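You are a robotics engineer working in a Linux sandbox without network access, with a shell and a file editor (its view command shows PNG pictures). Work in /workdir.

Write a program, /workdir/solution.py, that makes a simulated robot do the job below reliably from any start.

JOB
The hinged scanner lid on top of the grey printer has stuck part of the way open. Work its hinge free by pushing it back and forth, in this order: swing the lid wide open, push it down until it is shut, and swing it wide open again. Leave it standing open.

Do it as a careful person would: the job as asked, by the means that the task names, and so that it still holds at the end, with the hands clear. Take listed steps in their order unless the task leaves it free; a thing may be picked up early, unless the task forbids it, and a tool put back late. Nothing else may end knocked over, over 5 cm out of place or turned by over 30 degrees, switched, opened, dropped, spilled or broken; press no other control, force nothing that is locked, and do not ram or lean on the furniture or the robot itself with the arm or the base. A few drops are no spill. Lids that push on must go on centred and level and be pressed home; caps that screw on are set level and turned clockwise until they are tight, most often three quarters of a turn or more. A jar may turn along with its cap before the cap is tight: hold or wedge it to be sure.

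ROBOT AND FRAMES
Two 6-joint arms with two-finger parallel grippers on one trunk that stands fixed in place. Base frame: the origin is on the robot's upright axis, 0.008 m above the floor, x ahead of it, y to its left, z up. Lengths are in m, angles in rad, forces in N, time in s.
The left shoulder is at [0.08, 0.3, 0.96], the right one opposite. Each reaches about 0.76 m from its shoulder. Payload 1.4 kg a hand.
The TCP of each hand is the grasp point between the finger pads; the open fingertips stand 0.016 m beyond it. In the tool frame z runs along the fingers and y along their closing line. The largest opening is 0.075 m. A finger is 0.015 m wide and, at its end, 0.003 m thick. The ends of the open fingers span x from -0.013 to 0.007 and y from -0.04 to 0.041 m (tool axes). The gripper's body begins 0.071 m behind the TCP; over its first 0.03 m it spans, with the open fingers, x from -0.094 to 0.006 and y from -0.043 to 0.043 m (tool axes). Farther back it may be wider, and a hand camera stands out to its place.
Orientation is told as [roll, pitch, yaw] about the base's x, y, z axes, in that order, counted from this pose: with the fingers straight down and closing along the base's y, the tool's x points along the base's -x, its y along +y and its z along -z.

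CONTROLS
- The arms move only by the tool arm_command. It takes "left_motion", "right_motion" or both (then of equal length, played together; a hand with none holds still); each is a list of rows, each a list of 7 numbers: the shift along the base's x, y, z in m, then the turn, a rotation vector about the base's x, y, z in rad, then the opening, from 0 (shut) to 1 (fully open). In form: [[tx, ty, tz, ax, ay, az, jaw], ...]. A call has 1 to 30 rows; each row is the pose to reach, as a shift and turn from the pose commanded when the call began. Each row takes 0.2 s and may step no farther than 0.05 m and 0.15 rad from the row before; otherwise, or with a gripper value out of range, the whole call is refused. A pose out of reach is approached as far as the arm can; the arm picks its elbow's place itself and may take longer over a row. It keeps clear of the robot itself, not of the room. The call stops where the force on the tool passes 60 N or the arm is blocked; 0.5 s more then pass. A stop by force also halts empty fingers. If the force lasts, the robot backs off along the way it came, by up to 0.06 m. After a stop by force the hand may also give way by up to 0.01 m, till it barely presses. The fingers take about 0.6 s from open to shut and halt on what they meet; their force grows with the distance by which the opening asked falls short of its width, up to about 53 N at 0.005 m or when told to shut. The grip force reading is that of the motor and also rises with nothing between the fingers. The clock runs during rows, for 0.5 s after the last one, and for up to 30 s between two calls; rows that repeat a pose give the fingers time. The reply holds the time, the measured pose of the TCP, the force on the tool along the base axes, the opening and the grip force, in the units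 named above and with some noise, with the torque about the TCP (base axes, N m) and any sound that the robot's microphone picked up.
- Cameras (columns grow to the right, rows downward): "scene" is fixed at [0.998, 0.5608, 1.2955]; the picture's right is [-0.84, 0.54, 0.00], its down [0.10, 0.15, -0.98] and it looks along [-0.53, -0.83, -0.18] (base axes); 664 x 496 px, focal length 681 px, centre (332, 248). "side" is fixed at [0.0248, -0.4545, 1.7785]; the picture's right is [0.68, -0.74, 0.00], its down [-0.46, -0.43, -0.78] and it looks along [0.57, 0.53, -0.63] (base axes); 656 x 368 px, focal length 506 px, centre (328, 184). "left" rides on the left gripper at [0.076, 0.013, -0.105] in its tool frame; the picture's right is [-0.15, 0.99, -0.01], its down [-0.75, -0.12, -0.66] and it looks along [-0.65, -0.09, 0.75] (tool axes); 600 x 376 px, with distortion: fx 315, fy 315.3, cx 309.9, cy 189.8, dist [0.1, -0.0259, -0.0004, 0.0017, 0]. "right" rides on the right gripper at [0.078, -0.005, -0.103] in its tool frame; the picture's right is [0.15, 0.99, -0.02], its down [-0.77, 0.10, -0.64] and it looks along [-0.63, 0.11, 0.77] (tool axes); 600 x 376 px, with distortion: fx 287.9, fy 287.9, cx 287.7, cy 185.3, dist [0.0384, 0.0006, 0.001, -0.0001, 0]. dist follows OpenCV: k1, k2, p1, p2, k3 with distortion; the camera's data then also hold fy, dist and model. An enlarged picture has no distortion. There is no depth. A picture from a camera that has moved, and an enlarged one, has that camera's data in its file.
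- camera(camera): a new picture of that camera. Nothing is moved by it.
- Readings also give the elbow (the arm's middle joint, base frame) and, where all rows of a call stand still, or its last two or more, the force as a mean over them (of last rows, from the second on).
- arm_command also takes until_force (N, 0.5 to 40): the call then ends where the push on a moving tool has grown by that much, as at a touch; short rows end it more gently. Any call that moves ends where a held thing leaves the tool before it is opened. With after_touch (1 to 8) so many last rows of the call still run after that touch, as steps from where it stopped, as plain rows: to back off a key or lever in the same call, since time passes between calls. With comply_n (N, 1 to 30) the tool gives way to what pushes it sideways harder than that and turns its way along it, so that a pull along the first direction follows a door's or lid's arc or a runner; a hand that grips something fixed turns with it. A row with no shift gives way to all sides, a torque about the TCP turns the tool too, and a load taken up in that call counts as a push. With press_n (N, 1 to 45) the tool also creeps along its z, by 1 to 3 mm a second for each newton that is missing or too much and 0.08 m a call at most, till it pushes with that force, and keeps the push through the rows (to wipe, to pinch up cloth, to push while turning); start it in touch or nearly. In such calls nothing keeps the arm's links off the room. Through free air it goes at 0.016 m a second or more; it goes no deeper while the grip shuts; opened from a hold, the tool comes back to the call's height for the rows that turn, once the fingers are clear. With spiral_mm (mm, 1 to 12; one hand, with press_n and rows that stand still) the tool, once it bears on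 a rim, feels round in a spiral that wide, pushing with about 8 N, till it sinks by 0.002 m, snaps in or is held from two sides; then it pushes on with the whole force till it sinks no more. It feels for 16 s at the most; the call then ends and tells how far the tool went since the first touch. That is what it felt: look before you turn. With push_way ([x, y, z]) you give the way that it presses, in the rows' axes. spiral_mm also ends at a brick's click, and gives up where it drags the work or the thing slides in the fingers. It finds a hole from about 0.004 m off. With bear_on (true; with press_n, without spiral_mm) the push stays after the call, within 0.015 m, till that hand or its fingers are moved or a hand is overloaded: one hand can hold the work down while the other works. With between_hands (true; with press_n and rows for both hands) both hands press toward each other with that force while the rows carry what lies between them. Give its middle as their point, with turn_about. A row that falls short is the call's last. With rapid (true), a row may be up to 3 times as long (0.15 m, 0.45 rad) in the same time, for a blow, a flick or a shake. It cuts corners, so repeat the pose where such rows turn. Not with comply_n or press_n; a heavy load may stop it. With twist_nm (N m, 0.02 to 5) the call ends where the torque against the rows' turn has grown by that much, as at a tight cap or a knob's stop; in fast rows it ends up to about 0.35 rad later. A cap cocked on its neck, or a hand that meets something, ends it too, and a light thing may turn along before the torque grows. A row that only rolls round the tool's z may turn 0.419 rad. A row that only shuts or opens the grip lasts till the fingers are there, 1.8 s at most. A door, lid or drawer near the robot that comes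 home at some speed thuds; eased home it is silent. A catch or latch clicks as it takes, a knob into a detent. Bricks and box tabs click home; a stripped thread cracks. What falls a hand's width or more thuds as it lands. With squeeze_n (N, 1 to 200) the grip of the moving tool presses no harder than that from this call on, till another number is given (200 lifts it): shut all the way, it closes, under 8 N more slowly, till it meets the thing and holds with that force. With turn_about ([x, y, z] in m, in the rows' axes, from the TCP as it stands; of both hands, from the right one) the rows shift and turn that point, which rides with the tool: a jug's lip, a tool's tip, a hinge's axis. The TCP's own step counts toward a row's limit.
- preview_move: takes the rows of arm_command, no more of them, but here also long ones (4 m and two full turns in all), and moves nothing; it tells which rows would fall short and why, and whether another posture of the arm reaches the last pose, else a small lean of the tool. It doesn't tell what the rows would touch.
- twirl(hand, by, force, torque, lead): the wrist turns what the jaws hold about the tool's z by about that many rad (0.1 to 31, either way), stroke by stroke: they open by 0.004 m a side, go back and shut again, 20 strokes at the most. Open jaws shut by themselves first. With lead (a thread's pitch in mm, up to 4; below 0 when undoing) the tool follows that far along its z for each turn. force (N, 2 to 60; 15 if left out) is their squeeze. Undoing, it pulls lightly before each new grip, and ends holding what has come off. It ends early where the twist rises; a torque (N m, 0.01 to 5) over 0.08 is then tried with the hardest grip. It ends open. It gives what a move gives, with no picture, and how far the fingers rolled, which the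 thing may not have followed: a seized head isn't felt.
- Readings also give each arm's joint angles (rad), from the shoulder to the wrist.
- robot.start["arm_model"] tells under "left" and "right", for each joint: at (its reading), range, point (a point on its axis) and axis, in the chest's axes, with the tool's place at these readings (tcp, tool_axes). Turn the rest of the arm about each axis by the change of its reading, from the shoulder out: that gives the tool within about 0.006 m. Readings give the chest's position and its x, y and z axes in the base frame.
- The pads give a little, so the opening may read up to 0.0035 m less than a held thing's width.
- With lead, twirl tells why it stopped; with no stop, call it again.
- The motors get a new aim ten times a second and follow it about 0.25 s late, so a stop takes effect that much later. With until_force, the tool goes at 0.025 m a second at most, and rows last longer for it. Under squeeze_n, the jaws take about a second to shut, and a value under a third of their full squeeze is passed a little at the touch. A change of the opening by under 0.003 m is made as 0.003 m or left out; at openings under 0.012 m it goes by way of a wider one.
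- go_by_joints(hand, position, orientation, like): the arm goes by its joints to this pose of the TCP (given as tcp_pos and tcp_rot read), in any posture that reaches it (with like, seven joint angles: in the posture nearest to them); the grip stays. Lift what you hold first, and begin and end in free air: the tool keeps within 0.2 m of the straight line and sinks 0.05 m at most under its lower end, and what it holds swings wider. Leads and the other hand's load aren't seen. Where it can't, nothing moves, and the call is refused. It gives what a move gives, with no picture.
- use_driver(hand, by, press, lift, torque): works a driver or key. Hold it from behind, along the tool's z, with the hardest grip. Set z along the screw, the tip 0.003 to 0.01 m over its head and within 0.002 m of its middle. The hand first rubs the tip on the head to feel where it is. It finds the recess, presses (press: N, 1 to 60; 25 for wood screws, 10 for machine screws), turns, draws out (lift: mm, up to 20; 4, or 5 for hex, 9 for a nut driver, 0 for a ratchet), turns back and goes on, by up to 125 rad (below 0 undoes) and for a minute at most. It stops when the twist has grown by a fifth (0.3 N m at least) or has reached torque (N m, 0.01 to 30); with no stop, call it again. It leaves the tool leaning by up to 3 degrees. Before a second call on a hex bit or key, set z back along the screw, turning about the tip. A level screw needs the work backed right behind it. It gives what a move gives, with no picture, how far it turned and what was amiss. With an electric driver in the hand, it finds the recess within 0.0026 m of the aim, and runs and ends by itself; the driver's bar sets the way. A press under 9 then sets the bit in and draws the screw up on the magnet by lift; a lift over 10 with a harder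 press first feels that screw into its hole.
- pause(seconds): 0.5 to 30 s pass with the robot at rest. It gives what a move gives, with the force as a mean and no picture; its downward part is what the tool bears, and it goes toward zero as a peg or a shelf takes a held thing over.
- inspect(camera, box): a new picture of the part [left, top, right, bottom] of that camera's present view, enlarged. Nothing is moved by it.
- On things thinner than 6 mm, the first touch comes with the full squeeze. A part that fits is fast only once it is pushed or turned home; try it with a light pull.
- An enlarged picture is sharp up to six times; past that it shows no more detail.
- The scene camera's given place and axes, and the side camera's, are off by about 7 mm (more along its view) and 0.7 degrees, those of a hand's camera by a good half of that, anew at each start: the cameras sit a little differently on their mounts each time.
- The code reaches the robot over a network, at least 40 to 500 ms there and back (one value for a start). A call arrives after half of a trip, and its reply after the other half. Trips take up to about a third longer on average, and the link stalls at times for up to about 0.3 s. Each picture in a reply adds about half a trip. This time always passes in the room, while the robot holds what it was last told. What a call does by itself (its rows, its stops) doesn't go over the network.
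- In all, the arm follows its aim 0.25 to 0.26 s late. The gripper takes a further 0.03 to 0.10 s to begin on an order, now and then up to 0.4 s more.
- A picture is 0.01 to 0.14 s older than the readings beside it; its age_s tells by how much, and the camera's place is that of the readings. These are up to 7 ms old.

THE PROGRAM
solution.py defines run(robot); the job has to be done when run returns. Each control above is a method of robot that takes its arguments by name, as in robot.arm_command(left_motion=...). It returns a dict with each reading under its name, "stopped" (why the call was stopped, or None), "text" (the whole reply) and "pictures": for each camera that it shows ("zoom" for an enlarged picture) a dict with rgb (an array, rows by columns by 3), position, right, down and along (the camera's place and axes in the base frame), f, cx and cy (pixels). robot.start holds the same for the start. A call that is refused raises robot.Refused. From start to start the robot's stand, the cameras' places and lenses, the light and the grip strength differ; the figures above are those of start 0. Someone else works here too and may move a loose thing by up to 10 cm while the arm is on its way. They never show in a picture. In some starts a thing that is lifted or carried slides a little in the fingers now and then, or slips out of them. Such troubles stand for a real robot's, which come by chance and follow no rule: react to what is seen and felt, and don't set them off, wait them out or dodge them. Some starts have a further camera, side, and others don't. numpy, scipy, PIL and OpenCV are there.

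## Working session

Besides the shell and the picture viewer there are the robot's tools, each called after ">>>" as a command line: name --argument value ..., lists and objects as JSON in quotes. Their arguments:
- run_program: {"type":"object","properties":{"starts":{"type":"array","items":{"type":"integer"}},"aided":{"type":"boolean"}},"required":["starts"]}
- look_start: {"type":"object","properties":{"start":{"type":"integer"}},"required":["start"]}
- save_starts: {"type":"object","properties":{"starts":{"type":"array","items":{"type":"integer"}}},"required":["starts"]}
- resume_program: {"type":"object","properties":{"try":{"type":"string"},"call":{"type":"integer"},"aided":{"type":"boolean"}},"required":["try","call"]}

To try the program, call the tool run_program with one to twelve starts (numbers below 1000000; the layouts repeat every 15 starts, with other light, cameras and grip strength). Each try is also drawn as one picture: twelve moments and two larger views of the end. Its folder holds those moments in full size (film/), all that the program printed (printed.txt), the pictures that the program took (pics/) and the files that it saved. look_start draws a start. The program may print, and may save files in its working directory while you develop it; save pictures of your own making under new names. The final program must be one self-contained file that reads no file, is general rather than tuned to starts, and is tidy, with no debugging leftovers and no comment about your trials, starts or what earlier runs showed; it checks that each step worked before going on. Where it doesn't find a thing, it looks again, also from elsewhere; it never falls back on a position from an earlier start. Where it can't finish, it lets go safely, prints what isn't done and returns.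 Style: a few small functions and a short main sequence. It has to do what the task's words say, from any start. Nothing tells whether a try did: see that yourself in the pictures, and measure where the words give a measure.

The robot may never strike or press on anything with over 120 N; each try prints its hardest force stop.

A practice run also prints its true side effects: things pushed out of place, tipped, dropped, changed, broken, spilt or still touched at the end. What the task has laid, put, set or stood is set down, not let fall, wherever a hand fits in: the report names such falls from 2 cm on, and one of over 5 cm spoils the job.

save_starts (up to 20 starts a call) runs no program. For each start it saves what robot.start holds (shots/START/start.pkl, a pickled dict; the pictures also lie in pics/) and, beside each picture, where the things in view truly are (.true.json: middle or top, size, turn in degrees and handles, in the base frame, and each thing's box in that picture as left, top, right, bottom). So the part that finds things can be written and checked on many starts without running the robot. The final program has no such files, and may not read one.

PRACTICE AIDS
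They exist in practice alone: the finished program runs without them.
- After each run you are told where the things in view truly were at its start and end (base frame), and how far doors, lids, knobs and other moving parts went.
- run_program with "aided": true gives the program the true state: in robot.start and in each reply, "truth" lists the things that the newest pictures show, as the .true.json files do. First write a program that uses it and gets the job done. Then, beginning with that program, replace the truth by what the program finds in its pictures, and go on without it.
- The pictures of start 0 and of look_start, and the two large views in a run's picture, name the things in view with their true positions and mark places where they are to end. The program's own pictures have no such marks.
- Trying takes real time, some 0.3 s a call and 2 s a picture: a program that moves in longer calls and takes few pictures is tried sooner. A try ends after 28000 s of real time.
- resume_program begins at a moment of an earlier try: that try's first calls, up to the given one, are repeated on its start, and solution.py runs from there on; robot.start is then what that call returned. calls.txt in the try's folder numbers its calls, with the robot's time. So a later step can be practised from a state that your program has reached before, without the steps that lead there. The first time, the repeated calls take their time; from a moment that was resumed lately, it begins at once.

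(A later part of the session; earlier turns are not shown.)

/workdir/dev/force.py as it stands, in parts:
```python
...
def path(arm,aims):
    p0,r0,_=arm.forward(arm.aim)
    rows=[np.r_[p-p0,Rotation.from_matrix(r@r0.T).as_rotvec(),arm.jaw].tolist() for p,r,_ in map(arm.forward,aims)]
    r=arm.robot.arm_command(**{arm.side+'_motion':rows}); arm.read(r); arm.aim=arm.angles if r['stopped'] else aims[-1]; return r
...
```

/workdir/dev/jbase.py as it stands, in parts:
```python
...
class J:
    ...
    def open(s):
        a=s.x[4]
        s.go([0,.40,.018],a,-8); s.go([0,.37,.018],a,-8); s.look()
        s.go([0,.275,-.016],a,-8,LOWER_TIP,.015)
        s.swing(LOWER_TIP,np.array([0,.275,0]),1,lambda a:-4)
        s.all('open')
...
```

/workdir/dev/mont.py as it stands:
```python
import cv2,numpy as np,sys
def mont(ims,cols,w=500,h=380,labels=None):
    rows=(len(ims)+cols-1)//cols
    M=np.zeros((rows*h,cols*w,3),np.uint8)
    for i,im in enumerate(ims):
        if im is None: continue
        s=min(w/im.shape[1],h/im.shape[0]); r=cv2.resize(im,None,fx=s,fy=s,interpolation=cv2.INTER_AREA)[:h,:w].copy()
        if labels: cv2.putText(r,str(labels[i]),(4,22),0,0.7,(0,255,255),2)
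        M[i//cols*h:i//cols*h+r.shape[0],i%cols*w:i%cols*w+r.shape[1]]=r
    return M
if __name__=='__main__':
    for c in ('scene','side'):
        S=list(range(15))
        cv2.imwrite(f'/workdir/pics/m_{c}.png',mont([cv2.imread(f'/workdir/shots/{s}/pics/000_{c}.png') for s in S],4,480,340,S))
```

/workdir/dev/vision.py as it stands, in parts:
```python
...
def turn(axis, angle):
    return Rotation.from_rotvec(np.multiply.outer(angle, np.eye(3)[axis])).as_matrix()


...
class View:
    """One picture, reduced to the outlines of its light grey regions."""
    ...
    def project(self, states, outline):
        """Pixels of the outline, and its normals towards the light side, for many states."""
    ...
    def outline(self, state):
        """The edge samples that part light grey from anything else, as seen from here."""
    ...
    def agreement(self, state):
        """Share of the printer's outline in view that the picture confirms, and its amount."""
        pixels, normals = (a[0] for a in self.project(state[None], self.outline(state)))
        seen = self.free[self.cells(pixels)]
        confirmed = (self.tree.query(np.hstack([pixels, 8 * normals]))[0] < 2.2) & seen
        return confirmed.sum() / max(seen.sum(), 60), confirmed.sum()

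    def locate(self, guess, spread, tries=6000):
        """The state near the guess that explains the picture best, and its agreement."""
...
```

View /tmp/a.png

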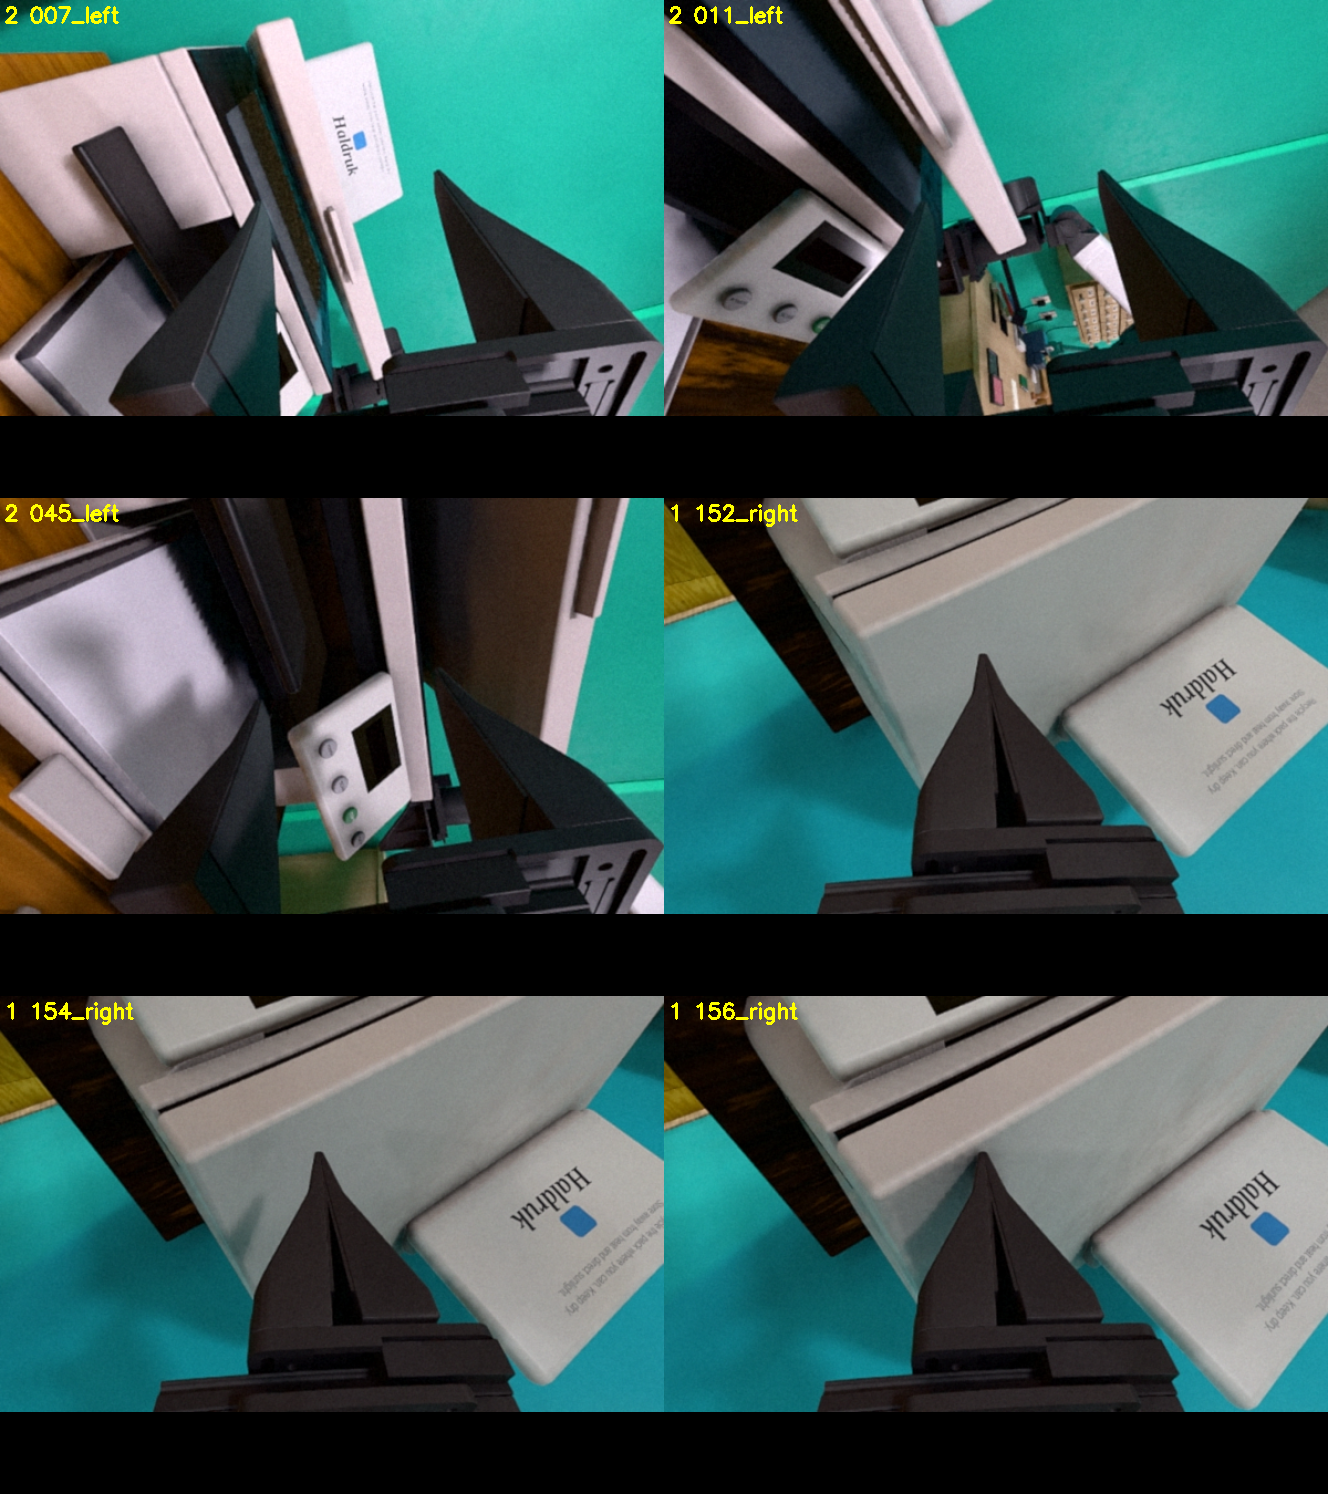

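```bash
cd /workdir && ls dev runs | head -120 && cat dev/vision.py
```

```text
dev:
aided2.py
aided_full.py
aided_job.py
arm.py
arm_old.py
base.py
chk.py
common.py
fits.pkl
force.py
jbase.py
kin.py
kin2.py
lsum.py
mont.py
pbase.py
post.py
post2.py
show.py
spy.py
steps.py
summ.py
t1.py
t2.py
tri.py
tri2.py
vision.py
vtest.py

runs:
002_start12
002_start3
003_start12
003_start3
004_start3
005_start13
005_start3
006_start3
006_start5
008_start5
009_start5
010_start5
011_start5
012_start5
013_start5
014_start5
015_start5
016_start5
017_start0
017_start1
017_start13
017_start6
018_start13
019_start13
020_start13
021_start1
022_start1
023_start1
024_start1
024_start2
024_start6
024_start7
024_start8
from collections import namedtuple
from itertools import product

import cv2
import numpy as np
from scipy.ndimage import map_coordinates
from scipy.optimize import least_squares
from scipy.spatial import cKDTree
from scipy.spatial.transform import Rotation

DEG = np.pi / 180

# ---------------------------------------------------------------- the printer's shape
# Printer frame: origin in the middle of the hinge, x along the hinge (to the left as
# seen from the front), y towards the front, z up. The lid's frame turns about x.

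Block = namedtuple("Block", "low high tilt light on_lid")
BLOCKS = {
    "lid": Block((-.275, .010, .000), (.275, .310, .036), 0, True, True),
    "lid underside": Block((-.272, .013, -.001), (.272, .307, .001), 0, False, True),
    "tab": Block((-.060, .310, .010), (.060, .328, .018), 0, True, True),
    "paper support": Block((-.105, .066, .044), (.225, .082, .222), 17, True, True),
    "scanner bed": Block((-.270, .000, -.011), (.270, .298, -.005), 0, False, False),
    "scanner frame": Block((-.274, -.004, -.037), (.274, .302, -.011), 0, True, False),
    "left column": Block((.085, -.004, -.236), (.274, .306, -.038), 0, True, False),
    "right column": Block((-.274, -.004, -.236), (-.185, .300, -.038), 0, True, False),
    "bay": Block((-.185, .000, -.236), (.085, .240, -.037), 0, False, False),
    "bay ceiling": Block((-.185, .000, -.038), (.085, .299, -.036), 0, False, False),
    "output shelf": Block((-.030, .270, -.108), (.220, .391, -.100), 6, False, False),
    "control panel": Block((-.255, .290, -.085), (-.075, .398, -.069), -46, True, False),
    "screen": Block((-.187, .312, -.062), (-.103, .360, -.058), -46, False, False),
    "paper tray": Block((-.172, .240, -.230), (.072, .444, -.208), 0, True, False),
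}


def turn(axis, angle):
    return Rotation.from_rotvec(np.multiply.outer(angle, np.eye(3)[axis])).as_matrix()


def unit(vectors):
    return vectors / (np.linalg.norm(vectors, axis=-1, keepdims=True) + 1e-12)


def block_frame(block, lid):
    """Middle, axes and half size of a block in the printer frame."""
    swing = turn(0, lid * block.on_lid)
    low, high = np.array(block.low), np.array(block.high)
    return swing @ (low + high) / 2, swing @ turn(0, block.tilt * DEG), (high - low) / 2


def edge_samples(spacing=0.012):
    """Points along all edges of the shut printer: places, directions, on the lid or not."""
    samples = []
    for block in BLOCKS.values():
        middle, axes, half = block_frame(block, 0.0)
        for axis, a, b in product(range(3), (-1, 1), (-1, 1)):
            count = int(2 * half[axis] / spacing)
            for i in range(count):
                corner = np.roll([(2 * i + 1) / count - 1, a, b], axis)
                samples.append((middle + axes @ (corner * half), axes[:, axis], block.on_lid))
    return [np.array(column) for column in zip(*samples)]


def cast(eye, rays, lid):
    """For each ray: how far the printer is, and whether it is light grey there."""
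    nearest, light = np.full(len(rays), np.inf), np.zeros(len(rays), bool)
    for block in BLOCKS.values():
        middle, axes, half = block_frame(block, lid)
        start, way = (eye - middle) @ axes, rays @ axes + 1e-12
        a, b = (-half - start) / way, (half - start) / way
        enter, leave = np.minimum(a, b).max(1), np.maximum(a, b).min(1)
        hit = (enter > 0) & (enter < leave) & (enter < nearest)
        nearest[hit], light[hit] = enter[hit], block.light
    return nearest, light


# ---------------------------------------------------------------- finding it in a picture
# A state is: hinge x, y, z, yaw, lid angle, and the camera's error as a rotation vector.

EDGES = edge_samples()
DIRECTIONS = 24


class View:
    """One picture, reduced to the outlines of its light grey regions."""

    def __init__(self, picture, hidden, pivot=None):
        self.eye = np.array(picture["position"])
        self.pivot = self.eye if pivot is None else pivot
        self.axes = np.column_stack([picture[k] for k in ("right", "down", "along")])
        self.focal = np.array([picture["f"], picture.get("fy", picture["f"])])
        self.centre = np.array([picture["cx"], picture["cy"]])
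        white = picture["rgb"].min(axis=2).astype(np.float32)
        if "dist" in picture:
            lens = np.vstack([np.column_stack([np.diag(self.focal), self.centre]), [0, 0, 1]])
            maps = cv2.initUndistortRectifyMap(lens, np.array(picture["dist"], float), None, lens,
                                               white.shape[::-1], cv2.CV_32FC1)
            white = cv2.remap(white, *maps, cv2.INTER_LINEAR, borderValue=-255)
        free = (white >= 0).astype(np.uint8)
        for points in hidden:
            if ((points - self.eye) @ self.axes[:, 2]).min() > 0.01:
                cv2.fillConvexPoly(free, cv2.convexHull(self.pixels(points).astype(np.int32)), 0)
        self.free = cv2.erode(free, np.ones((9, 9)), borderValue=0) > 0
        self.find_outlines(np.maximum(white, 0))

    def find_outlines(self, white):
        white = cv2.GaussianBlur(white, (0, 0), 1.0)
        slope = np.dstack([cv2.Sobel(white, cv2.CV_32F, *d) for d in ((1, 0), (0, 1))]) / 8
        relative = (400 * slope / np.sqrt(white + 20)[..., None]).astype(np.int16)
        found = cv2.Canny(relative[..., 0].copy(), relative[..., 1].copy(), 120, 240, L2gradient=True)
        rows, columns = np.nonzero((found > 0) & self.free)
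        spots, self.normals = np.column_stack([columns, rows]), unit(slope[rows, columns])
        strength = np.linalg.norm(slope, axis=2)
        a, b, c = (map_coordinates(strength, (spots + k * self.normals).T[::-1], order=1) for k in (-1, 0, 1))
        offset = np.clip(0.5 * (c - a) / np.maximum(2 * b - a - c, 1e-3), -1, 1)
        self.spots = spots + offset[:, None] * self.normals
        self.tree = cKDTree(np.hstack([self.spots, 8 * self.normals]))
        self.distance = np.empty((DIRECTIONS, *white.shape), np.float32)
        for k in range(DIRECTIONS):
            angle = 2 * np.pi * k / DIRECTIONS
            alike = self.normals @ [np.cos(angle), np.sin(angle)] > np.cos(16 * DEG)
            blank = np.ones(white.shape, np.uint8)
            blank[rows[alike], columns[alike]] = 0
            self.distance[k] = np.where(self.free, cv2.distanceTransform(blank, cv2.DIST_L2, 3), 1e3)

    def pixels(self, points):
        local = (points - self.eye) @ self.axes
        return self.centre + self.focal * local[..., :2] / np.maximum(local[..., 2:], 1e-3)

    def cells(self, pixels):
        cell = np.clip(np.rint(pixels), 0, np.array(self.free.shape[::-1]) - 1).astype(int)
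        return cell[..., 1], cell[..., 0]

    def project(self, states, outline):
        """Pixels of the outline, and its normals towards the light side, for many states."""
        places, ways, on_lid = outline
        points, on_lid = np.vstack([places, places + 0.002 * ways]), np.tile(on_lid, 2)
        error = Rotation.from_rotvec(states[:, 5:]).as_matrix()
        points = np.where(on_lid[:, None], points @ turn(0, -states[:, 4]), points)
        points = (points @ turn(2, -states[:, 3]) + states[:, None, :3] - self.pivot) @ error + self.pivot
        here, ahead = np.split(self.pixels(points), 2, axis=1)
        return here, unit(ahead - here)[..., ::-1] * [-1, 1]

    def outline(self, state):
        """The edge samples that part light grey from anything else, as seen from here."""
        places, ways, on_lid = EDGES
        eye = Rotation.from_rotvec(state[5:]).apply(self.eye - self.pivot) + self.pivot
        eye = (eye - state[:3]) @ turn(2, state[3])
        at, along = (np.where(on_lid[:, None], a @ turn(0, -state[4]), a) for a in (places, ways))
        rays, depth = unit(at - eye), np.linalg.norm(at - eye, axis=1)
        aside = unit(np.cross(rays, along)) * 0.3 / self.focal[0]
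        (far_a, light_a), (far_b, light_b) = (cast(eye, rays + s * aside, state[4]) for s in (1, -1))
        keep = (light_a != light_b) & (np.abs(np.minimum(far_a, far_b) - depth) < 0.006)
        return places[keep], np.where(light_a[:, None], ways, -ways)[keep], on_lid[keep]

    def match(self, states, outline, tolerance):
        """For each state, how many of the samples lie on a like outline in the picture."""
        scores = []
        for some in np.array_split(states, 1 + len(states) // 500):
            pixels, normals = self.project(some, outline)
            k = np.rint(np.arctan2(normals[..., 1], normals[..., 0]) * DIRECTIONS / (2 * np.pi))
            miss = self.distance[(k.astype(int) % DIRECTIONS, *self.cells(pixels))]
            scores.append(np.maximum(1 - miss / tolerance, 0).sum(axis=1))
        return np.concatenate(scores)

    def refine(self, state, guess, spread):
        """Pull the model's outline onto the nearest outlines in the picture."""
        for reach in (12, 8, 6, 4, 3, 2.5):
            outline = self.outline(state)
            pixels, normals = (a[0] for a in self.project(state[None], outline))
            miss, index = self.tree.query(np.hstack([pixels, 8 * normals]))
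            near = (miss < reach) & self.free[self.cells(pixels)]
            paired, index = [a[near] for a in outline], index[near]

            def misfit(change):
                moved = self.project((guess + change * spread)[None], paired)[0][0]
                across = ((moved - self.spots[index]) * normals[near]).sum(axis=1)
                return np.r_[across / (1 + (4 * across / reach) ** 2) ** 0.35 / 2, change]

            state = guess + spread * least_squares(misfit, (state - guess) / spread, method="lm", max_nfev=60).x
        return state

    def agreement(self, state):
        """Share of the printer's outline in view that the picture confirms, and its amount."""
        pixels, normals = (a[0] for a in self.project(state[None], self.outline(state)))
        seen = self.free[self.cells(pixels)]
        confirmed = (self.tree.query(np.hstack([pixels, 8 * normals]))[0] < 2.2) & seen
        return confirmed.sum() / max(seen.sum(), 60), confirmed.sum()

    def locate(self, guess, spread, tries=6000):
        """The state near the guess that explains the picture best, and its agreement."""
        random = np.random.default_rng(0)
        outline = [a[::2] for a in self.outline(guess)]
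        states = guess + spread * random.normal(size=(tries, 8))
        for tolerance in (40, 30, 22, 16, 12, 9):
            score = self.match(states, outline, tolerance) - 0.3 * (((states - guess) / spread) ** 2).sum(axis=1)
            best = states[np.argsort(-score)[:tries // 40]]
            a, b, c = best[random.integers(len(best), size=(3, tries // 2))]
            states = np.vstack([best, a + 0.5 * (b - c)])
        fits = [self.refine(state, guess, spread) for state in (guess, *best[:5])]
        state = max(fits, key=lambda s: np.prod(self.agreement(s)))
        return state, self.agreement(state)[0]
```

```bash
cd /workdir && cat dev/arm.py
```

```text
# ---------------------------------------------------------------- the arms

TCP, TIPS, LOWER_TIP = np.zeros(3), np.array([0, 0, .016]), np.array([0, -.0375, .016])
JOINTS = [0, 1, 3, 4, 5, 6]
JOINT_MARGIN = 0.12
JOINT_STIFFNESS = np.array([80, 80, 80, 10, 10, 10])  # N m / rad


class Failure(Exception):
    """A step of the job could not be done."""


class Arm:
    """One arm. Its joints are soft, so their commanded angles are kept apart from the read ones."""

    def __init__(self, robot, side):
        self.robot, self.side, self.jaw = robot, side, 1.0
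        self.model = {k: np.array(v, float) for k, v in robot.start["arm_model"][side].items()}
        self.low, self.high = (self.model["range"][JOINTS] + [JOINT_MARGIN, -JOINT_MARGIN]).T
        self.read(robot.start)
        self.aim = self.home = self.angles

    def read(self, reply):
        self.chest, self.chest_axes = np.array(reply["chest position"]), np.array(reply["chest axes"])
        self.angles = np.array(reply[self.side + "_joint angles"])[JOINTS]
        self.position, self.axes, self.joints = self.forward(self.angles)
        self.force = np.array(reply[self.side + "_force"])
        self.gap = reply[self.side + "_finger_gap"]
        self.heard = reply.get("heard", "")

    def forward(self, angles, point=TCP):
        """Place of a point of the tool, the tool's axes and the joints' places at these angles."""
        axes, shift, joints = self.chest_axes.T, self.chest, []
        for i, angle in zip(JOINTS, angles):
            joints.append(shift + axes @ self.model["point"][i])
            axes = axes @ cv2.Rodrigues(self.model["axis"][i] * (angle - self.model["at"][i]))[0]
            shift = joints[-1] - axes @ self.model["point"][i]
        tool = axes @ self.model["tool_axes"].T
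        return shift + axes @ self.model["tcp"] + tool @ point, tool, joints

    def place(self, point):
        return self.position + self.axes @ point

    def solve(self, position, axes, point=TCP, lead=0.0):
        """Joint angles that put a point of the tool there; the orientation gives way first."""
        def misfit(angles):
            place, tool, _ = self.forward(angles, point)
            return np.r_[40 * (place - position), (tool - axes).ravel()]

        low, high = self.low - np.minimum(lead, 0), self.high - np.maximum(lead, 0)
        result = least_squares(misfit, np.clip(self.angles, low, high), bounds=(low, high), xtol=1e-5)
        if np.linalg.norm(result.fun[:3]) / 40 > 0.01:
            raise Failure("the printer is out of reach")
        return result.x

    def follow(self, aims):
        """Command one set of joint angles after the other."""
        p0, r0, _ = self.forward(self.aim)
        rows = [np.r_[p - p0, Rotation.from_matrix(r @ r0.T).as_rotvec(), self.jaw].tolist()
                for p, r, _ in map(self.forward, aims)]
        reply = self.robot.arm_command(**{self.side + "_motion": rows})
        self.read(reply)
        self.aim = self.angles if reply["stopped"] else aims[-1]
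        if reply["stopped"]:
            raise Failure(reply["stopped"])

    def drive(self, aim, step=0.03, hold=1):
        """Take the commanded joint angles straight to aim."""
        way = np.linalg.norm(self.forward(aim)[0] - self.forward(self.aim)[0])
        count = int(max(way / step, np.abs(aim - self.aim).sum() / 0.14)) + 1
        aims = [*np.linspace(self.aim, aim, count + 1)[1:], *[aim] * hold]
        for first in range(0, len(aims), 30):
            self.follow(aims[first:first + 30])

    def move(self, position, axes, point=TCP, step=0.03):
        """Move by what is missing to this pose, keeping the push that the joints now give."""
        lead = self.aim - self.angles
        self.drive(self.solve(position, axes, point, lead) + lead, step)

    def shift(self, offset, step=0.01):
        position, axes, _ = self.forward(self.aim)
        self.drive(self.solve(position + offset, axes), step)

    def aim_for(self, angles, point, force):
        """What to command so that the arm, held at these angles, gives this force at that point."""
        levers = [self.forward(angles + d, point)[0] - self.forward(angles - d, point)[0] for d in 0.001 * np.eye(6)]
        torques = np.array(levers) / 0.002 @ force
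        return np.clip(angles + torques / JOINT_STIFFNESS, self.low, self.high)

    def press(self, point, force):
        """Bear for a moment on what the point touches, and ease off again."""
        ramp = np.linspace(self.aim, self.aim_for(self.angles, point, force), 12)
        self.follow([*ramp[1:], ramp[-1], *ramp[::-1]])

    def relax(self):
        self.drive(np.clip(self.angles, self.low, self.high), 0.015)

    def grip(self, jaw):
        self.jaw = jaw
        self.drive(self.aim, hold=5)

    def hand_hulls(self):
        """Corner points of convex shapes around the gripper's body and fingers."""
        hulls = [list(product((-.095, .008), (-.05, .05), (-.1, -.068)))]
        for s in (-1, 1):
            pad = s * (self.gap / 2 - .004)
            hulls.append([*product((-.008, .006), (pad, pad + s * .012), [.019]),
                          *product((-.095, .008), (pad, pad + s * .032), [-.068])])
        return [np.array(hull) @ self.axes.T + self.position for hull in hulls]

    def hulls(self):
        joints = [*self.joints[1:], self.place([-.044, 0, -.1])]
        cube = np.array(list(product((-.033, .033), repeat=3)))
        return [np.vstack([a + cube, b + cube]) for a, b in zip(joints, joints[1:])] + self.hand_hulls()
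```

```bash
cd /workdir && cat dev/steps.py && cat dev/aided2.py && cat dev/lsum.py dev/common.py dev/vtest.py dev/show.py
```

```text
# ---------------------------------------------------------------- the steps

def swing(arm, printer, point, axes_at, sense, most):
    """Push the lid up (sense 1) or down (-1) until it clicks or resists with the given force."""
    force = 3.0
    for _ in range(120):
        before = arm.place(point)
        _, y, z = printer.local(before)
        angle = np.arctan2(z, y)
        way = printer.way([0, 0, sense], angle)
        ahead = arm.solve(before + 0.005 * way, axes_at(angle), point)
        arm.drive(arm.aim_for(ahead, point, force * unit(way + [0, 0, sense])), 0.01)
        gone = (arm.place(point) - before) @ way
        log(arm, printer, point, 'swing %.1f gone %.1f' % (force, gone * 1000))
        if gone < 0.003:
            force += 1.5
        if force > most or "click" in arm.heard:
            break
    arm.relax()


def lift_lid(arm, printer):
    """Put the lower finger under the lid's edge and push the lid up as far as it goes."""
    axes = printer.tool(pitch=-6, yaw=-22)
    arm.move(printer.at([0, .38, -.019], printer.lid), axes, LOWER_TIP)
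    printer.look(arm)
    for y in (.34, .275):
        arm.move(printer.at([0, y, -.019], printer.lid), axes, LOWER_TIP, 0.012)
    swing(arm, printer, LOWER_TIP, lambda angle: axes, 1, 16.5)
    arm.move(arm.place(LOWER_TIP) + printer.way([0, .01, -.012]), axes, LOWER_TIP)
    arm.shift(printer.way([0, .09, .012]), 0.015)


def draw_forward(arm, printer, distance):
    """Take the printer by its fixed output shelf and slide it away from the wall."""
    axes = printer.tool(pitch=-13)
    arm.move(printer.at([.015, .45, -.085]), axes)
    printer.look(arm)
    for spot in ([.015, .425, -.09], [.015, .362, -.101]):
        arm.move(printer.at(spot), axes, TCP, 0.012)
    arm.grip(0.0)
    arm.relax()
    start = arm.position
    for _ in range(20):
        missing = distance - np.linalg.norm(arm.position - start)
        log(arm, printer, TCP, 'draw %.1f gap %.4f' % (missing * 1000, arm.gap))
        if missing < 0.001 or not 0.007 < arm.gap < 0.02 or np.linalg.norm(arm.force) > 50:
            break
        arm.shift(printer.way([0, min(missing, .005), 0]), 0.003)
    arm.relax()
    log(arm, printer, TCP, 'relaxed')
    arm.grip(1.0)
    arm.shift(printer.way([0, .08, .02]), 0.015)


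def press_lid(arm, printer):
    """Set the shut fingers on the lid and push it down until its catch takes."""
    def axes_at(angle):
        return printer.tool(pitch=-68 + 0.85 * angle / DEG, yaw=75)

    arm.jaw = 0.0
    arm.shift([-.05, 0, .15], 0.03)
    raised = arm.aim
    for spot in ([-.36, .275, .07], [-.235, .275, .075], [-.235, .275, .055]):
        arm.move(printer.at(spot, printer.lid), axes_at(printer.lid + 8 * DEG), TIPS, 0.02)
    swing(arm, printer, TIPS, axes_at, -1, 10)
    axes = axes_at(7 * DEG)
    arm.move(printer.at([-.235, .30, .10]), axes, TIPS, 0.02)
    printer.look(arm)
    arm.move(printer.at([-.23, .288, .07]), axes, TIPS, 0.02)
    printer.look(arm)
    arm.move(printer.at([-.23, .288, .03]), axes, TIPS, 0.01)
    printer.look(arm)
    for force in range(15, 46, 5):
        arm.press(TIPS, [0, 0, -force])
        log(arm, printer, TIPS, 'press %d' % force)
        if "click" in arm.heard:
            break
    arm.relax()
    arm.shift(printer.way([-.06, 0, .06]), 0.02)
    arm.jaw = 1.0
    arm.drive(raised)
    arm.drive(arm.home)


def touch_front(arm, printer, reach):
    """Creep towards the printer until the fingertips meet it."""
    outward = printer.way([0, 1, 0])
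    for _ in range(round(reach / 0.002)):
        before = arm.place(TIPS)
        arm.shift(-0.002 * outward)
        log(arm, printer, TIPS, 'touch')
        if arm.force @ outward > 10 and (before - arm.place(TIPS)) @ outward < 0.001:
            return


def release_catch(arm, printer):
    """Slide the shut fingertips into the groove under the lid's edge and spread them."""
    axes = printer.tool(pitch=0)
    arm.move(printer.at([.1, .37, -.018]), axes, TIPS)
    printer.look(arm)
    arm.grip(0.0)
    for y in (.335, .318):
        arm.move(printer.at([.1, y, -.018]), axes, TIPS, 0.01)
    touch_front(arm, printer, 0.04)
    for _ in range(3):
        arm.move(arm.place(TIPS) + [0, 0, .02], axes, TIPS, 0.008)
        log(arm, printer, TIPS, 'up')
    touch_front(arm, printer, 0.016)
    for jaw in (0.15, 0.3, 0.5, 0.7):
        arm.grip(jaw)
        log(arm, printer, TIPS, 'spread %.4f' % arm.gap)
    arm.relax()
    arm.grip(0.6)
    arm.shift(printer.way([0, .07, 0]))
    arm.grip(1.0)


def watch(arm, printer):
    arm.move(printer.at([.2, .56, .08]), printer.tool(pitch=0, yaw=10))
    printer.look(arm)

import pickle
np.set_printoptions(precision=3,suppress=True,linewidth=200)
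LOG=[]
def log(arm,printer,point,tag):
    LOG.append(' '.join(map(str,[tag,printer.local(arm.place(point)),np.round(arm.force@turn(2,printer.state[3]),1),'lag %.3f'%np.linalg.norm(arm.forward(arm.aim)[0]-arm.position),arm.heard])))
class Printer:
    def __init__(s,robot,arms):
        s.robot,s.arms,s.data=robot,arms,[]; s.cams=[c for c in('scene','side') if c in robot.start['pictures']]
        for c in s.cams: s.shot(c,'start')
        s.x0=s.state.copy()
    lid=property(lambda s:s.state[4])
    def way(s,v,lid=0.): return turn(2,s.state[3])@turn(0,lid)@v
    def at(s,p,lid=0.): return s.state[:3]+s.way(p,lid)
    def local(s,p): return (p-s.state[:3])@turn(2,s.state[3])
    def tool(s,pitch,yaw=0): return turn(2,s.state[3]+yaw*DEG)@turn(0,(90-pitch)*DEG)
    def shot(s,c,tag=''):
        r=s.robot.camera(camera=c); l=[t for t in r['truth'] if t['name']=='printer scanner lid']; arm,other=s.arms[::-1] if c=='right' else s.arms; hand=c in('left','right')
        if l:
            l=l[0]; P=np.array(l['pivot']); d=np.array(l['handles'][0])-P; s.state=np.r_[P,np.arctan2(-d[0],d[1]),l['now']*DEG,0,0,0]
        s.data.append(dict(c=c,tag=tag,pic=r['pictures'][c],x=s.state,hidden=arm.hand_hulls() if hand else arm.hulls(),other=other.hulls(),pivot=arm.position if hand else None,axes=arm.axes))
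    def look(s,arm): s.shot(arm.side,'near')
    def all(s,tag):
        s.data[-1]['tag']=tag
        for c in s.cams: s.shot(c,tag)
        LOG.append(' '.join(map(str,['==',tag,'lid %.1f'%(s.lid/DEG),'mid',turn(2,s.x0[3]).T@(s.at([0,.2,0])-s.x0[:3])-[0,.2,0],'yaw %.1f'%((s.state[3]-s.x0[3])/DEG)])))
def run(robot):
    left,right=Arm(robot,'left'),Arm(robot,'right'); p=Printer(robot,(left,right))
    try:
        left.shift([0,0,.07],.03); watch(left,p); p.all('view')
        for tag,f in (('open1',lambda:lift_lid(left,p)),('drawn',lambda:draw_forward(left,p,.046)),('open2',lambda:lift_lid(left,p)),('shut',lambda:press_lid(right,p)),('ajar',lambda:release_catch(left,p)),('open3',lambda:lift_lid(left,p))):
            if tag=='open3' and p.lid<6*DEG: break
            f(); watch(left,p); p.all(tag)
    finally: pickle.dump(p.data,open('data.pkl','wb')); open('log.txt','w').write('\n'.join(LOG)+'\n')
import sys,re,glob
for d in sorted(glob.glob('/workdir/runs/%s_*'%sys.argv[1])):
    print(d.split('/')[-1]); blk=[]
    def nums(l): return [float(x) for x in re.findall(r'-?\d+\.?\d*',l)]
    def flush():
        if not blk: return
        k=blk[0].split()[0]; N=[nums(l) for l in blk]
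        if k=='swing':
            mv=[n for n in N if n[1]>5]
            print('  swing n%d'%len(N),'moving at',sorted({n[0] for n in mv}),'maxFv %.0f'%max(n[6] for n in N),'lag %.3f'%max(n[8] for n in N),'r %.3f>%.3f'%tuple((n[3]**2+n[4]**2)**.5 for n in(N[0],N[-1])),'u %.3f'%N[-1][2])
        elif k=='draw': print('  draw gap',N[0][1],N[-1][1],'left',N[-1][0],'F %.0f'%sorted(n[6] for n in N)[len(N)//2],'max %.0f'%min(n[6] for n in N),'z',N[0][4])
        elif k=='touch': print('  touch',' '.join('%.0f:%.0f'%(n[1]*1000,n[4]) for n in N),'z',N[-1][2])
        elif k=='up': print('  up',[(n[1],n[2],n[4]) for n in N])
        elif k=='spread': print('  spread',[(n[0],n[2],n[3]) for n in N])
        elif k=='press': print('  ',blk[-1])
        elif k=='relaxed': pass
        else: print('\n'.join(blk))
        blk.clear()
    for l in open(d+'/log.txt').read().splitlines():
        if blk and l.split()[0]!=blk[0].split()[0]: flush()
        blk.append(re.sub(' +',' ',l))
    flush()
import numpy as np,pickle,json,glob,cv2,sys
sys.path.insert(0,'/workdir/dev'); sys.path.insert(0,'/workdir')
from summ import truth
from mont import mont
np.set_printoptions(precision=4,suppress=True,linewidth=170)
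def lid_pose(l):
    P=np.array(l['pivot']); d=np.array(l['handles'][0])-P
    yaw=np.arctan2(-d[0],d[1])
    return P,yaw,np.radians(l['now'])
def true_pose(s): return lid_pose(truth(s)['printer scanner lid'])
def Rz(a): return np.array([[np.cos(a),-np.sin(a),0],[np.sin(a),np.cos(a),0],[0,0,1]])
def Rx(a): return np.array([[1,0,0],[0,np.cos(a),-np.sin(a)],[0,np.sin(a),np.cos(a)]])
def start(s): return pickle.load(open(f'/workdir/shots/{s}/start.pkl','rb'))
def ray(p,uv):
    d=p['along']+p['right']*(uv[0]-p['cx'])/p['f']+p['down']*(uv[1]-p['cy'])/p['f']
    return p['position'],d/np.linalg.norm(d)
def tri(rs):
    A=sum(np.eye(3)-np.outer(d,d) for o,d in rs); b=sum((np.eye(3)-np.outer(d,d))@o for o,d in rs)
    return np.linalg.solve(A,b)
import kin,time,os
from kin import *
import vision as V
from itertools import product
CUBE=np.array(list(product((-1,1),repeat=3)),float)
def tcp(r,h): return np.array(r[h+'_tcp_pos']),Rot.from_euler('xyz',r[h+'_tcp_rot']).as_matrix()@np.diag([-1,1,-1])
def hand_hulls(r,h):
    p,R=tcp(r,h); g=r[h+'_finger_gap']/2; H=[np.array(list(product((-.095,.008),(-.05,.05),(-.1,-.068))))]
    for s in(-1,1):
        H.append(np.array(list(product((-.008,.006),(s*(g-.004),s*(g+.008)),(.019,)))+list(product((-.095,.008),(s*(g-.004),s*(g+.028)),(-.068,)))))
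    return [a@R.T+p for a in H]
def arm_hulls(r):
    H=[]
    for h in('left','right'):
        p,R,J=fk(h,r[h+'_joint angles']); J=[J[0],J[3],J[4],J[5],J[6],p+R@[-.044,0,-.1]]
        H+=[np.vstack([a+.036*CUBE,b+.036*CUBE]) for a,b in zip(J,J[1:])]+hand_hulls(r,h)
    return H
def view(pic,c,r):
    return V.View(pic,hand_hulls(r,c),tcp(r,c)[0]) if c in('left','right') else V.View(pic,arm_hulls(r))
def draw(v,pic,st):
    im=pic['rgb'][...,::-1].copy()
    if 'dist' in pic: im=cv2.undistort(im,np.array([[v.focal[0],0,v.centre[0]],[0,v.focal[1],v.centre[1]],[0,0,1]]),pic['dist'])
    im[~v.free]=im[~v.free]//2+[40,0,0]
    px,n=(a[0] for a in v.project(st[None],v.outline(st))); ok=v.tree.query(np.hstack([px,8*n]))[0]<2.2
    for p,o in zip(px,ok):
        if np.abs(p).max()<2000: cv2.circle(im,tuple(int(x) for x in np.rint(p*16)),20,(0,255,255) if o else (0,0,255),-1,cv2.LINE_AA,4)
    return im
if __name__=='__main__':
    ims=[];lab=[];out={}
    G=np.array([.87,-.15,.96,.8,.22,0,0,0]); S=np.array([.1,.15,.015,.25,.08,.008,.008,.008])
    for s in sorted(int(x) for x in os.listdir('shots')):
        st=start(s); kin.M.update(st['arm_model']); P,y,a=true_pose(s); line=f'{s:6}'
        for c in('scene','side'):
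            t=time.time(); v=view(st['pictures'][c],c,st); x,q=v.locate(G,S,20000); out[s,c]=x
            e=Rz(y).T@(x[:3]+Rz(x[3])@[0,.3,0]-P)-[0,.3,0]
            line+=f' | {c} q {q:.2f} e {np.round(e*1000).astype(int)!s:16} yaw {np.degrees(x[3]-y):5.1f} lid {np.degrees(x[4]-a):5.1f} t {time.time()-t:.1f}'
            ims.append(draw(v,st['pictures'][c],x)); lab.append(f'{s} {q:.2f}')
        print(line,flush=True)
    pickle.dump(out,open('dev/fits.pkl','wb'))
    o=np.argsort([float(l.split()[1]) for l in lab])[[0,1,2,3,4,5,30,50,70]]
    cv2.imwrite('pics/fit.png',mont([ims[i] for i in o],3,664,496,[lab[i] for i in o]))
import sys,glob; sys.path.insert(0,'/workdir/dev')
from mont import *
fs=[]
for a in sys.argv[3:]: fs+=sorted(glob.glob(a))
c=int(sys.argv[2]); w=min(664,1992//c)
cv2.imwrite(sys.argv[1],mont([cv2.imread(f) for f in fs],c,w,w*3//4,[f.split('/')[1].split('start')[-1]+' '+f.split('/')[-1][:-4] for f in fs]))
```

```bash
cd /workdir && cat > dev/htest.py <<'EOF'
import sys,time,pickle,glob
sys.path.insert(0,'/workdir/dev')
import numpy as np,cv2
import vision as V
from mont import mont
np.set_printoptions(precision=3,suppress=True,linewidth=200)
def load(pat):
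    for f in sorted(glob.glob(f'/workdir/runs/{pat}/data.pkl')):
        for i,d in enumerate(pickle.load(open(f,'rb'))):
            d['name']=f.split('/')[-2].replace('_start','s')+'#%d'%i; yield d
def draw(v,pic,st):
    im=pic['rgb'][...,::-1].copy()
    if 'dist' in pic: im=cv2.undistort(im,np.array([[v.focal[0],0,v.centre[0]],[0,v.focal[1],v.centre[1]],[0,0,1]]),np.array(pic['dist']))
    im[~v.free]=im[~v.free]//2+np.array([40,0,0],np.uint8)
    px,n=(a[0] for a in v.project(st[None],v.outline(st))); ok=v.tree.query(np.hstack([px,8*n]))[0]<2.2
    for p,o in zip(px,ok):
        if np.abs(p).max()<2000: cv2.circle(im,tuple(int(x) for x in np.rint(p*16)),24,(0,255,255) if o else (0,0,255),-1,cv2.LINE_AA,4)
    return im
if __name__=='__main__':
    rng=np.random.default_rng(1); ims=[];lab=[]
    for d in load(sys.argv[1]):
        if d['c'] not in('left','right'): continue
        t=time.time(); v=V.View(d['pic'],d['hidden'],d['pivot'])
        S=np.array([.015,.015,.015,.03,.06,.04,.04,.04]); g=d['x']+np.r_[rng.normal(size=5)*S[:5]*.7,0,0,0]
        x,q=v.locate(g,S)
        e=V.turn(2,d['x'][3]).T@(x[:3]+V.turn(2,x[3])@[0,.3,0]-d['x'][:3])-[0,.3,0]
        print(d['name'],d['c'],d['tag'],'q %.2f n %d'%(q,v.agreement(x)[1]),np.round(e*1000),'yaw %.1f lid %.1f (%.1f)'%(np.degrees(x[3]-d['x'][3]),np.degrees(x[4]-d['x'][4]),np.degrees(d['x'][4])),np.degrees(x[5:]@d['axes']).round(1),'t %.1f'%(time.time()-t),flush=True)
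        ims.append(draw(v,d['pic'],x)); lab.append(d['name']+' %.2f'%q)
    cv2.imwrite('/workdir/pics/hfit.png',mont(ims[:12],3,600,376,lab[:12]))
EOF
python3 dev/htest.py 024_start1
```

```text
024s1#2 left view q 0.78 n 224 [ 2. -2. -0.] yaw -0.3 lid -0.4 (12.0) [-1.9 -0.8  2.8] t 2.9
024s1#5 left near q 0.71 n 79 [15.  8.  7.] yaw -0.5 lid -1.4 (12.0) [-1.1 -0.3  3.7] t 1.8
024s1#6 left open1 q 0.89 n 227 [ 4. -2. -1.] yaw 0.0 lid -0.1 (21.4) [-1.8 -0.6  3. ] t 2.2
024s1#9 left near q 0.73 n 91 [ -1.  -3. -13.] yaw 0.4 lid -0.9 (21.4) [ 1.  -0.9  3.8] t 2.2
024s1#10 left drawn q 0.80 n 187 [ 5. -5.  3.] yaw 0.2 lid -5.6 (21.1) [-2.7 -0.1  2.6] t 1.7
024s1#13 left near q 0.90 n 88 [ 4. 10.  3.] yaw 0.1 lid -1.1 (21.1) [ 1.  -2.4  1.6] t 1.8
024s1#14 left open2 q 0.94 n 233 [11. -6. -7.] yaw 1.2 lid -0.7 (34.8) [-0.4  1.   3.3] t 1.8
024s1#17 right near q 0.59 n 75 [  8. -31. -22.] yaw 0.3 lid 1.7 (2.4) [-1.8 -0.3 -1.2] t 1.6
024s1#18 right near q 0.55 n 78 [ -6. -36. -12.] yaw 0.1 lid -0.6 (2.4) [-1.6 -2.1 -1.8] t 1.5
024s1#19 right near q 0.75 n 86 [ -6. -13. -16.] yaw 0.5 lid 0.5 (2.3) [-1.6 -1.2 -3.1] t 1.8
024s1#20 left shut q 0.92 n 268 [ 2. -5. -6.] yaw -0.4 lid -0.0 (-0.0) [-1.1 -0.9  3. ] t 2.1
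024s1#23 left near q 0.82 n 118 [ 3. -3. -6.] yaw -1.1 lid 0.1 (-0.0) [-1.6 -0.9  3.1] t 2.2
024s1#24 left ajar q 0.80 n 208 [ 0. -1.  0.] yaw -0.3 lid -0.4 (9.2) [-1.9 -1.   2.8] t 2.7
024s1#27 left near q 0.66 n 77 [16.  9.  3.] yaw -1.7 lid -1.0 (9.2) [-0.3 -1.5  3.6] t 1.9
024s1#28 left open3 q 0.96 n 235 [ 8. -4. -7.] yaw 0.5 lid -0.7 (34.7) [-0.4  0.3  3.3] t 1.9
```

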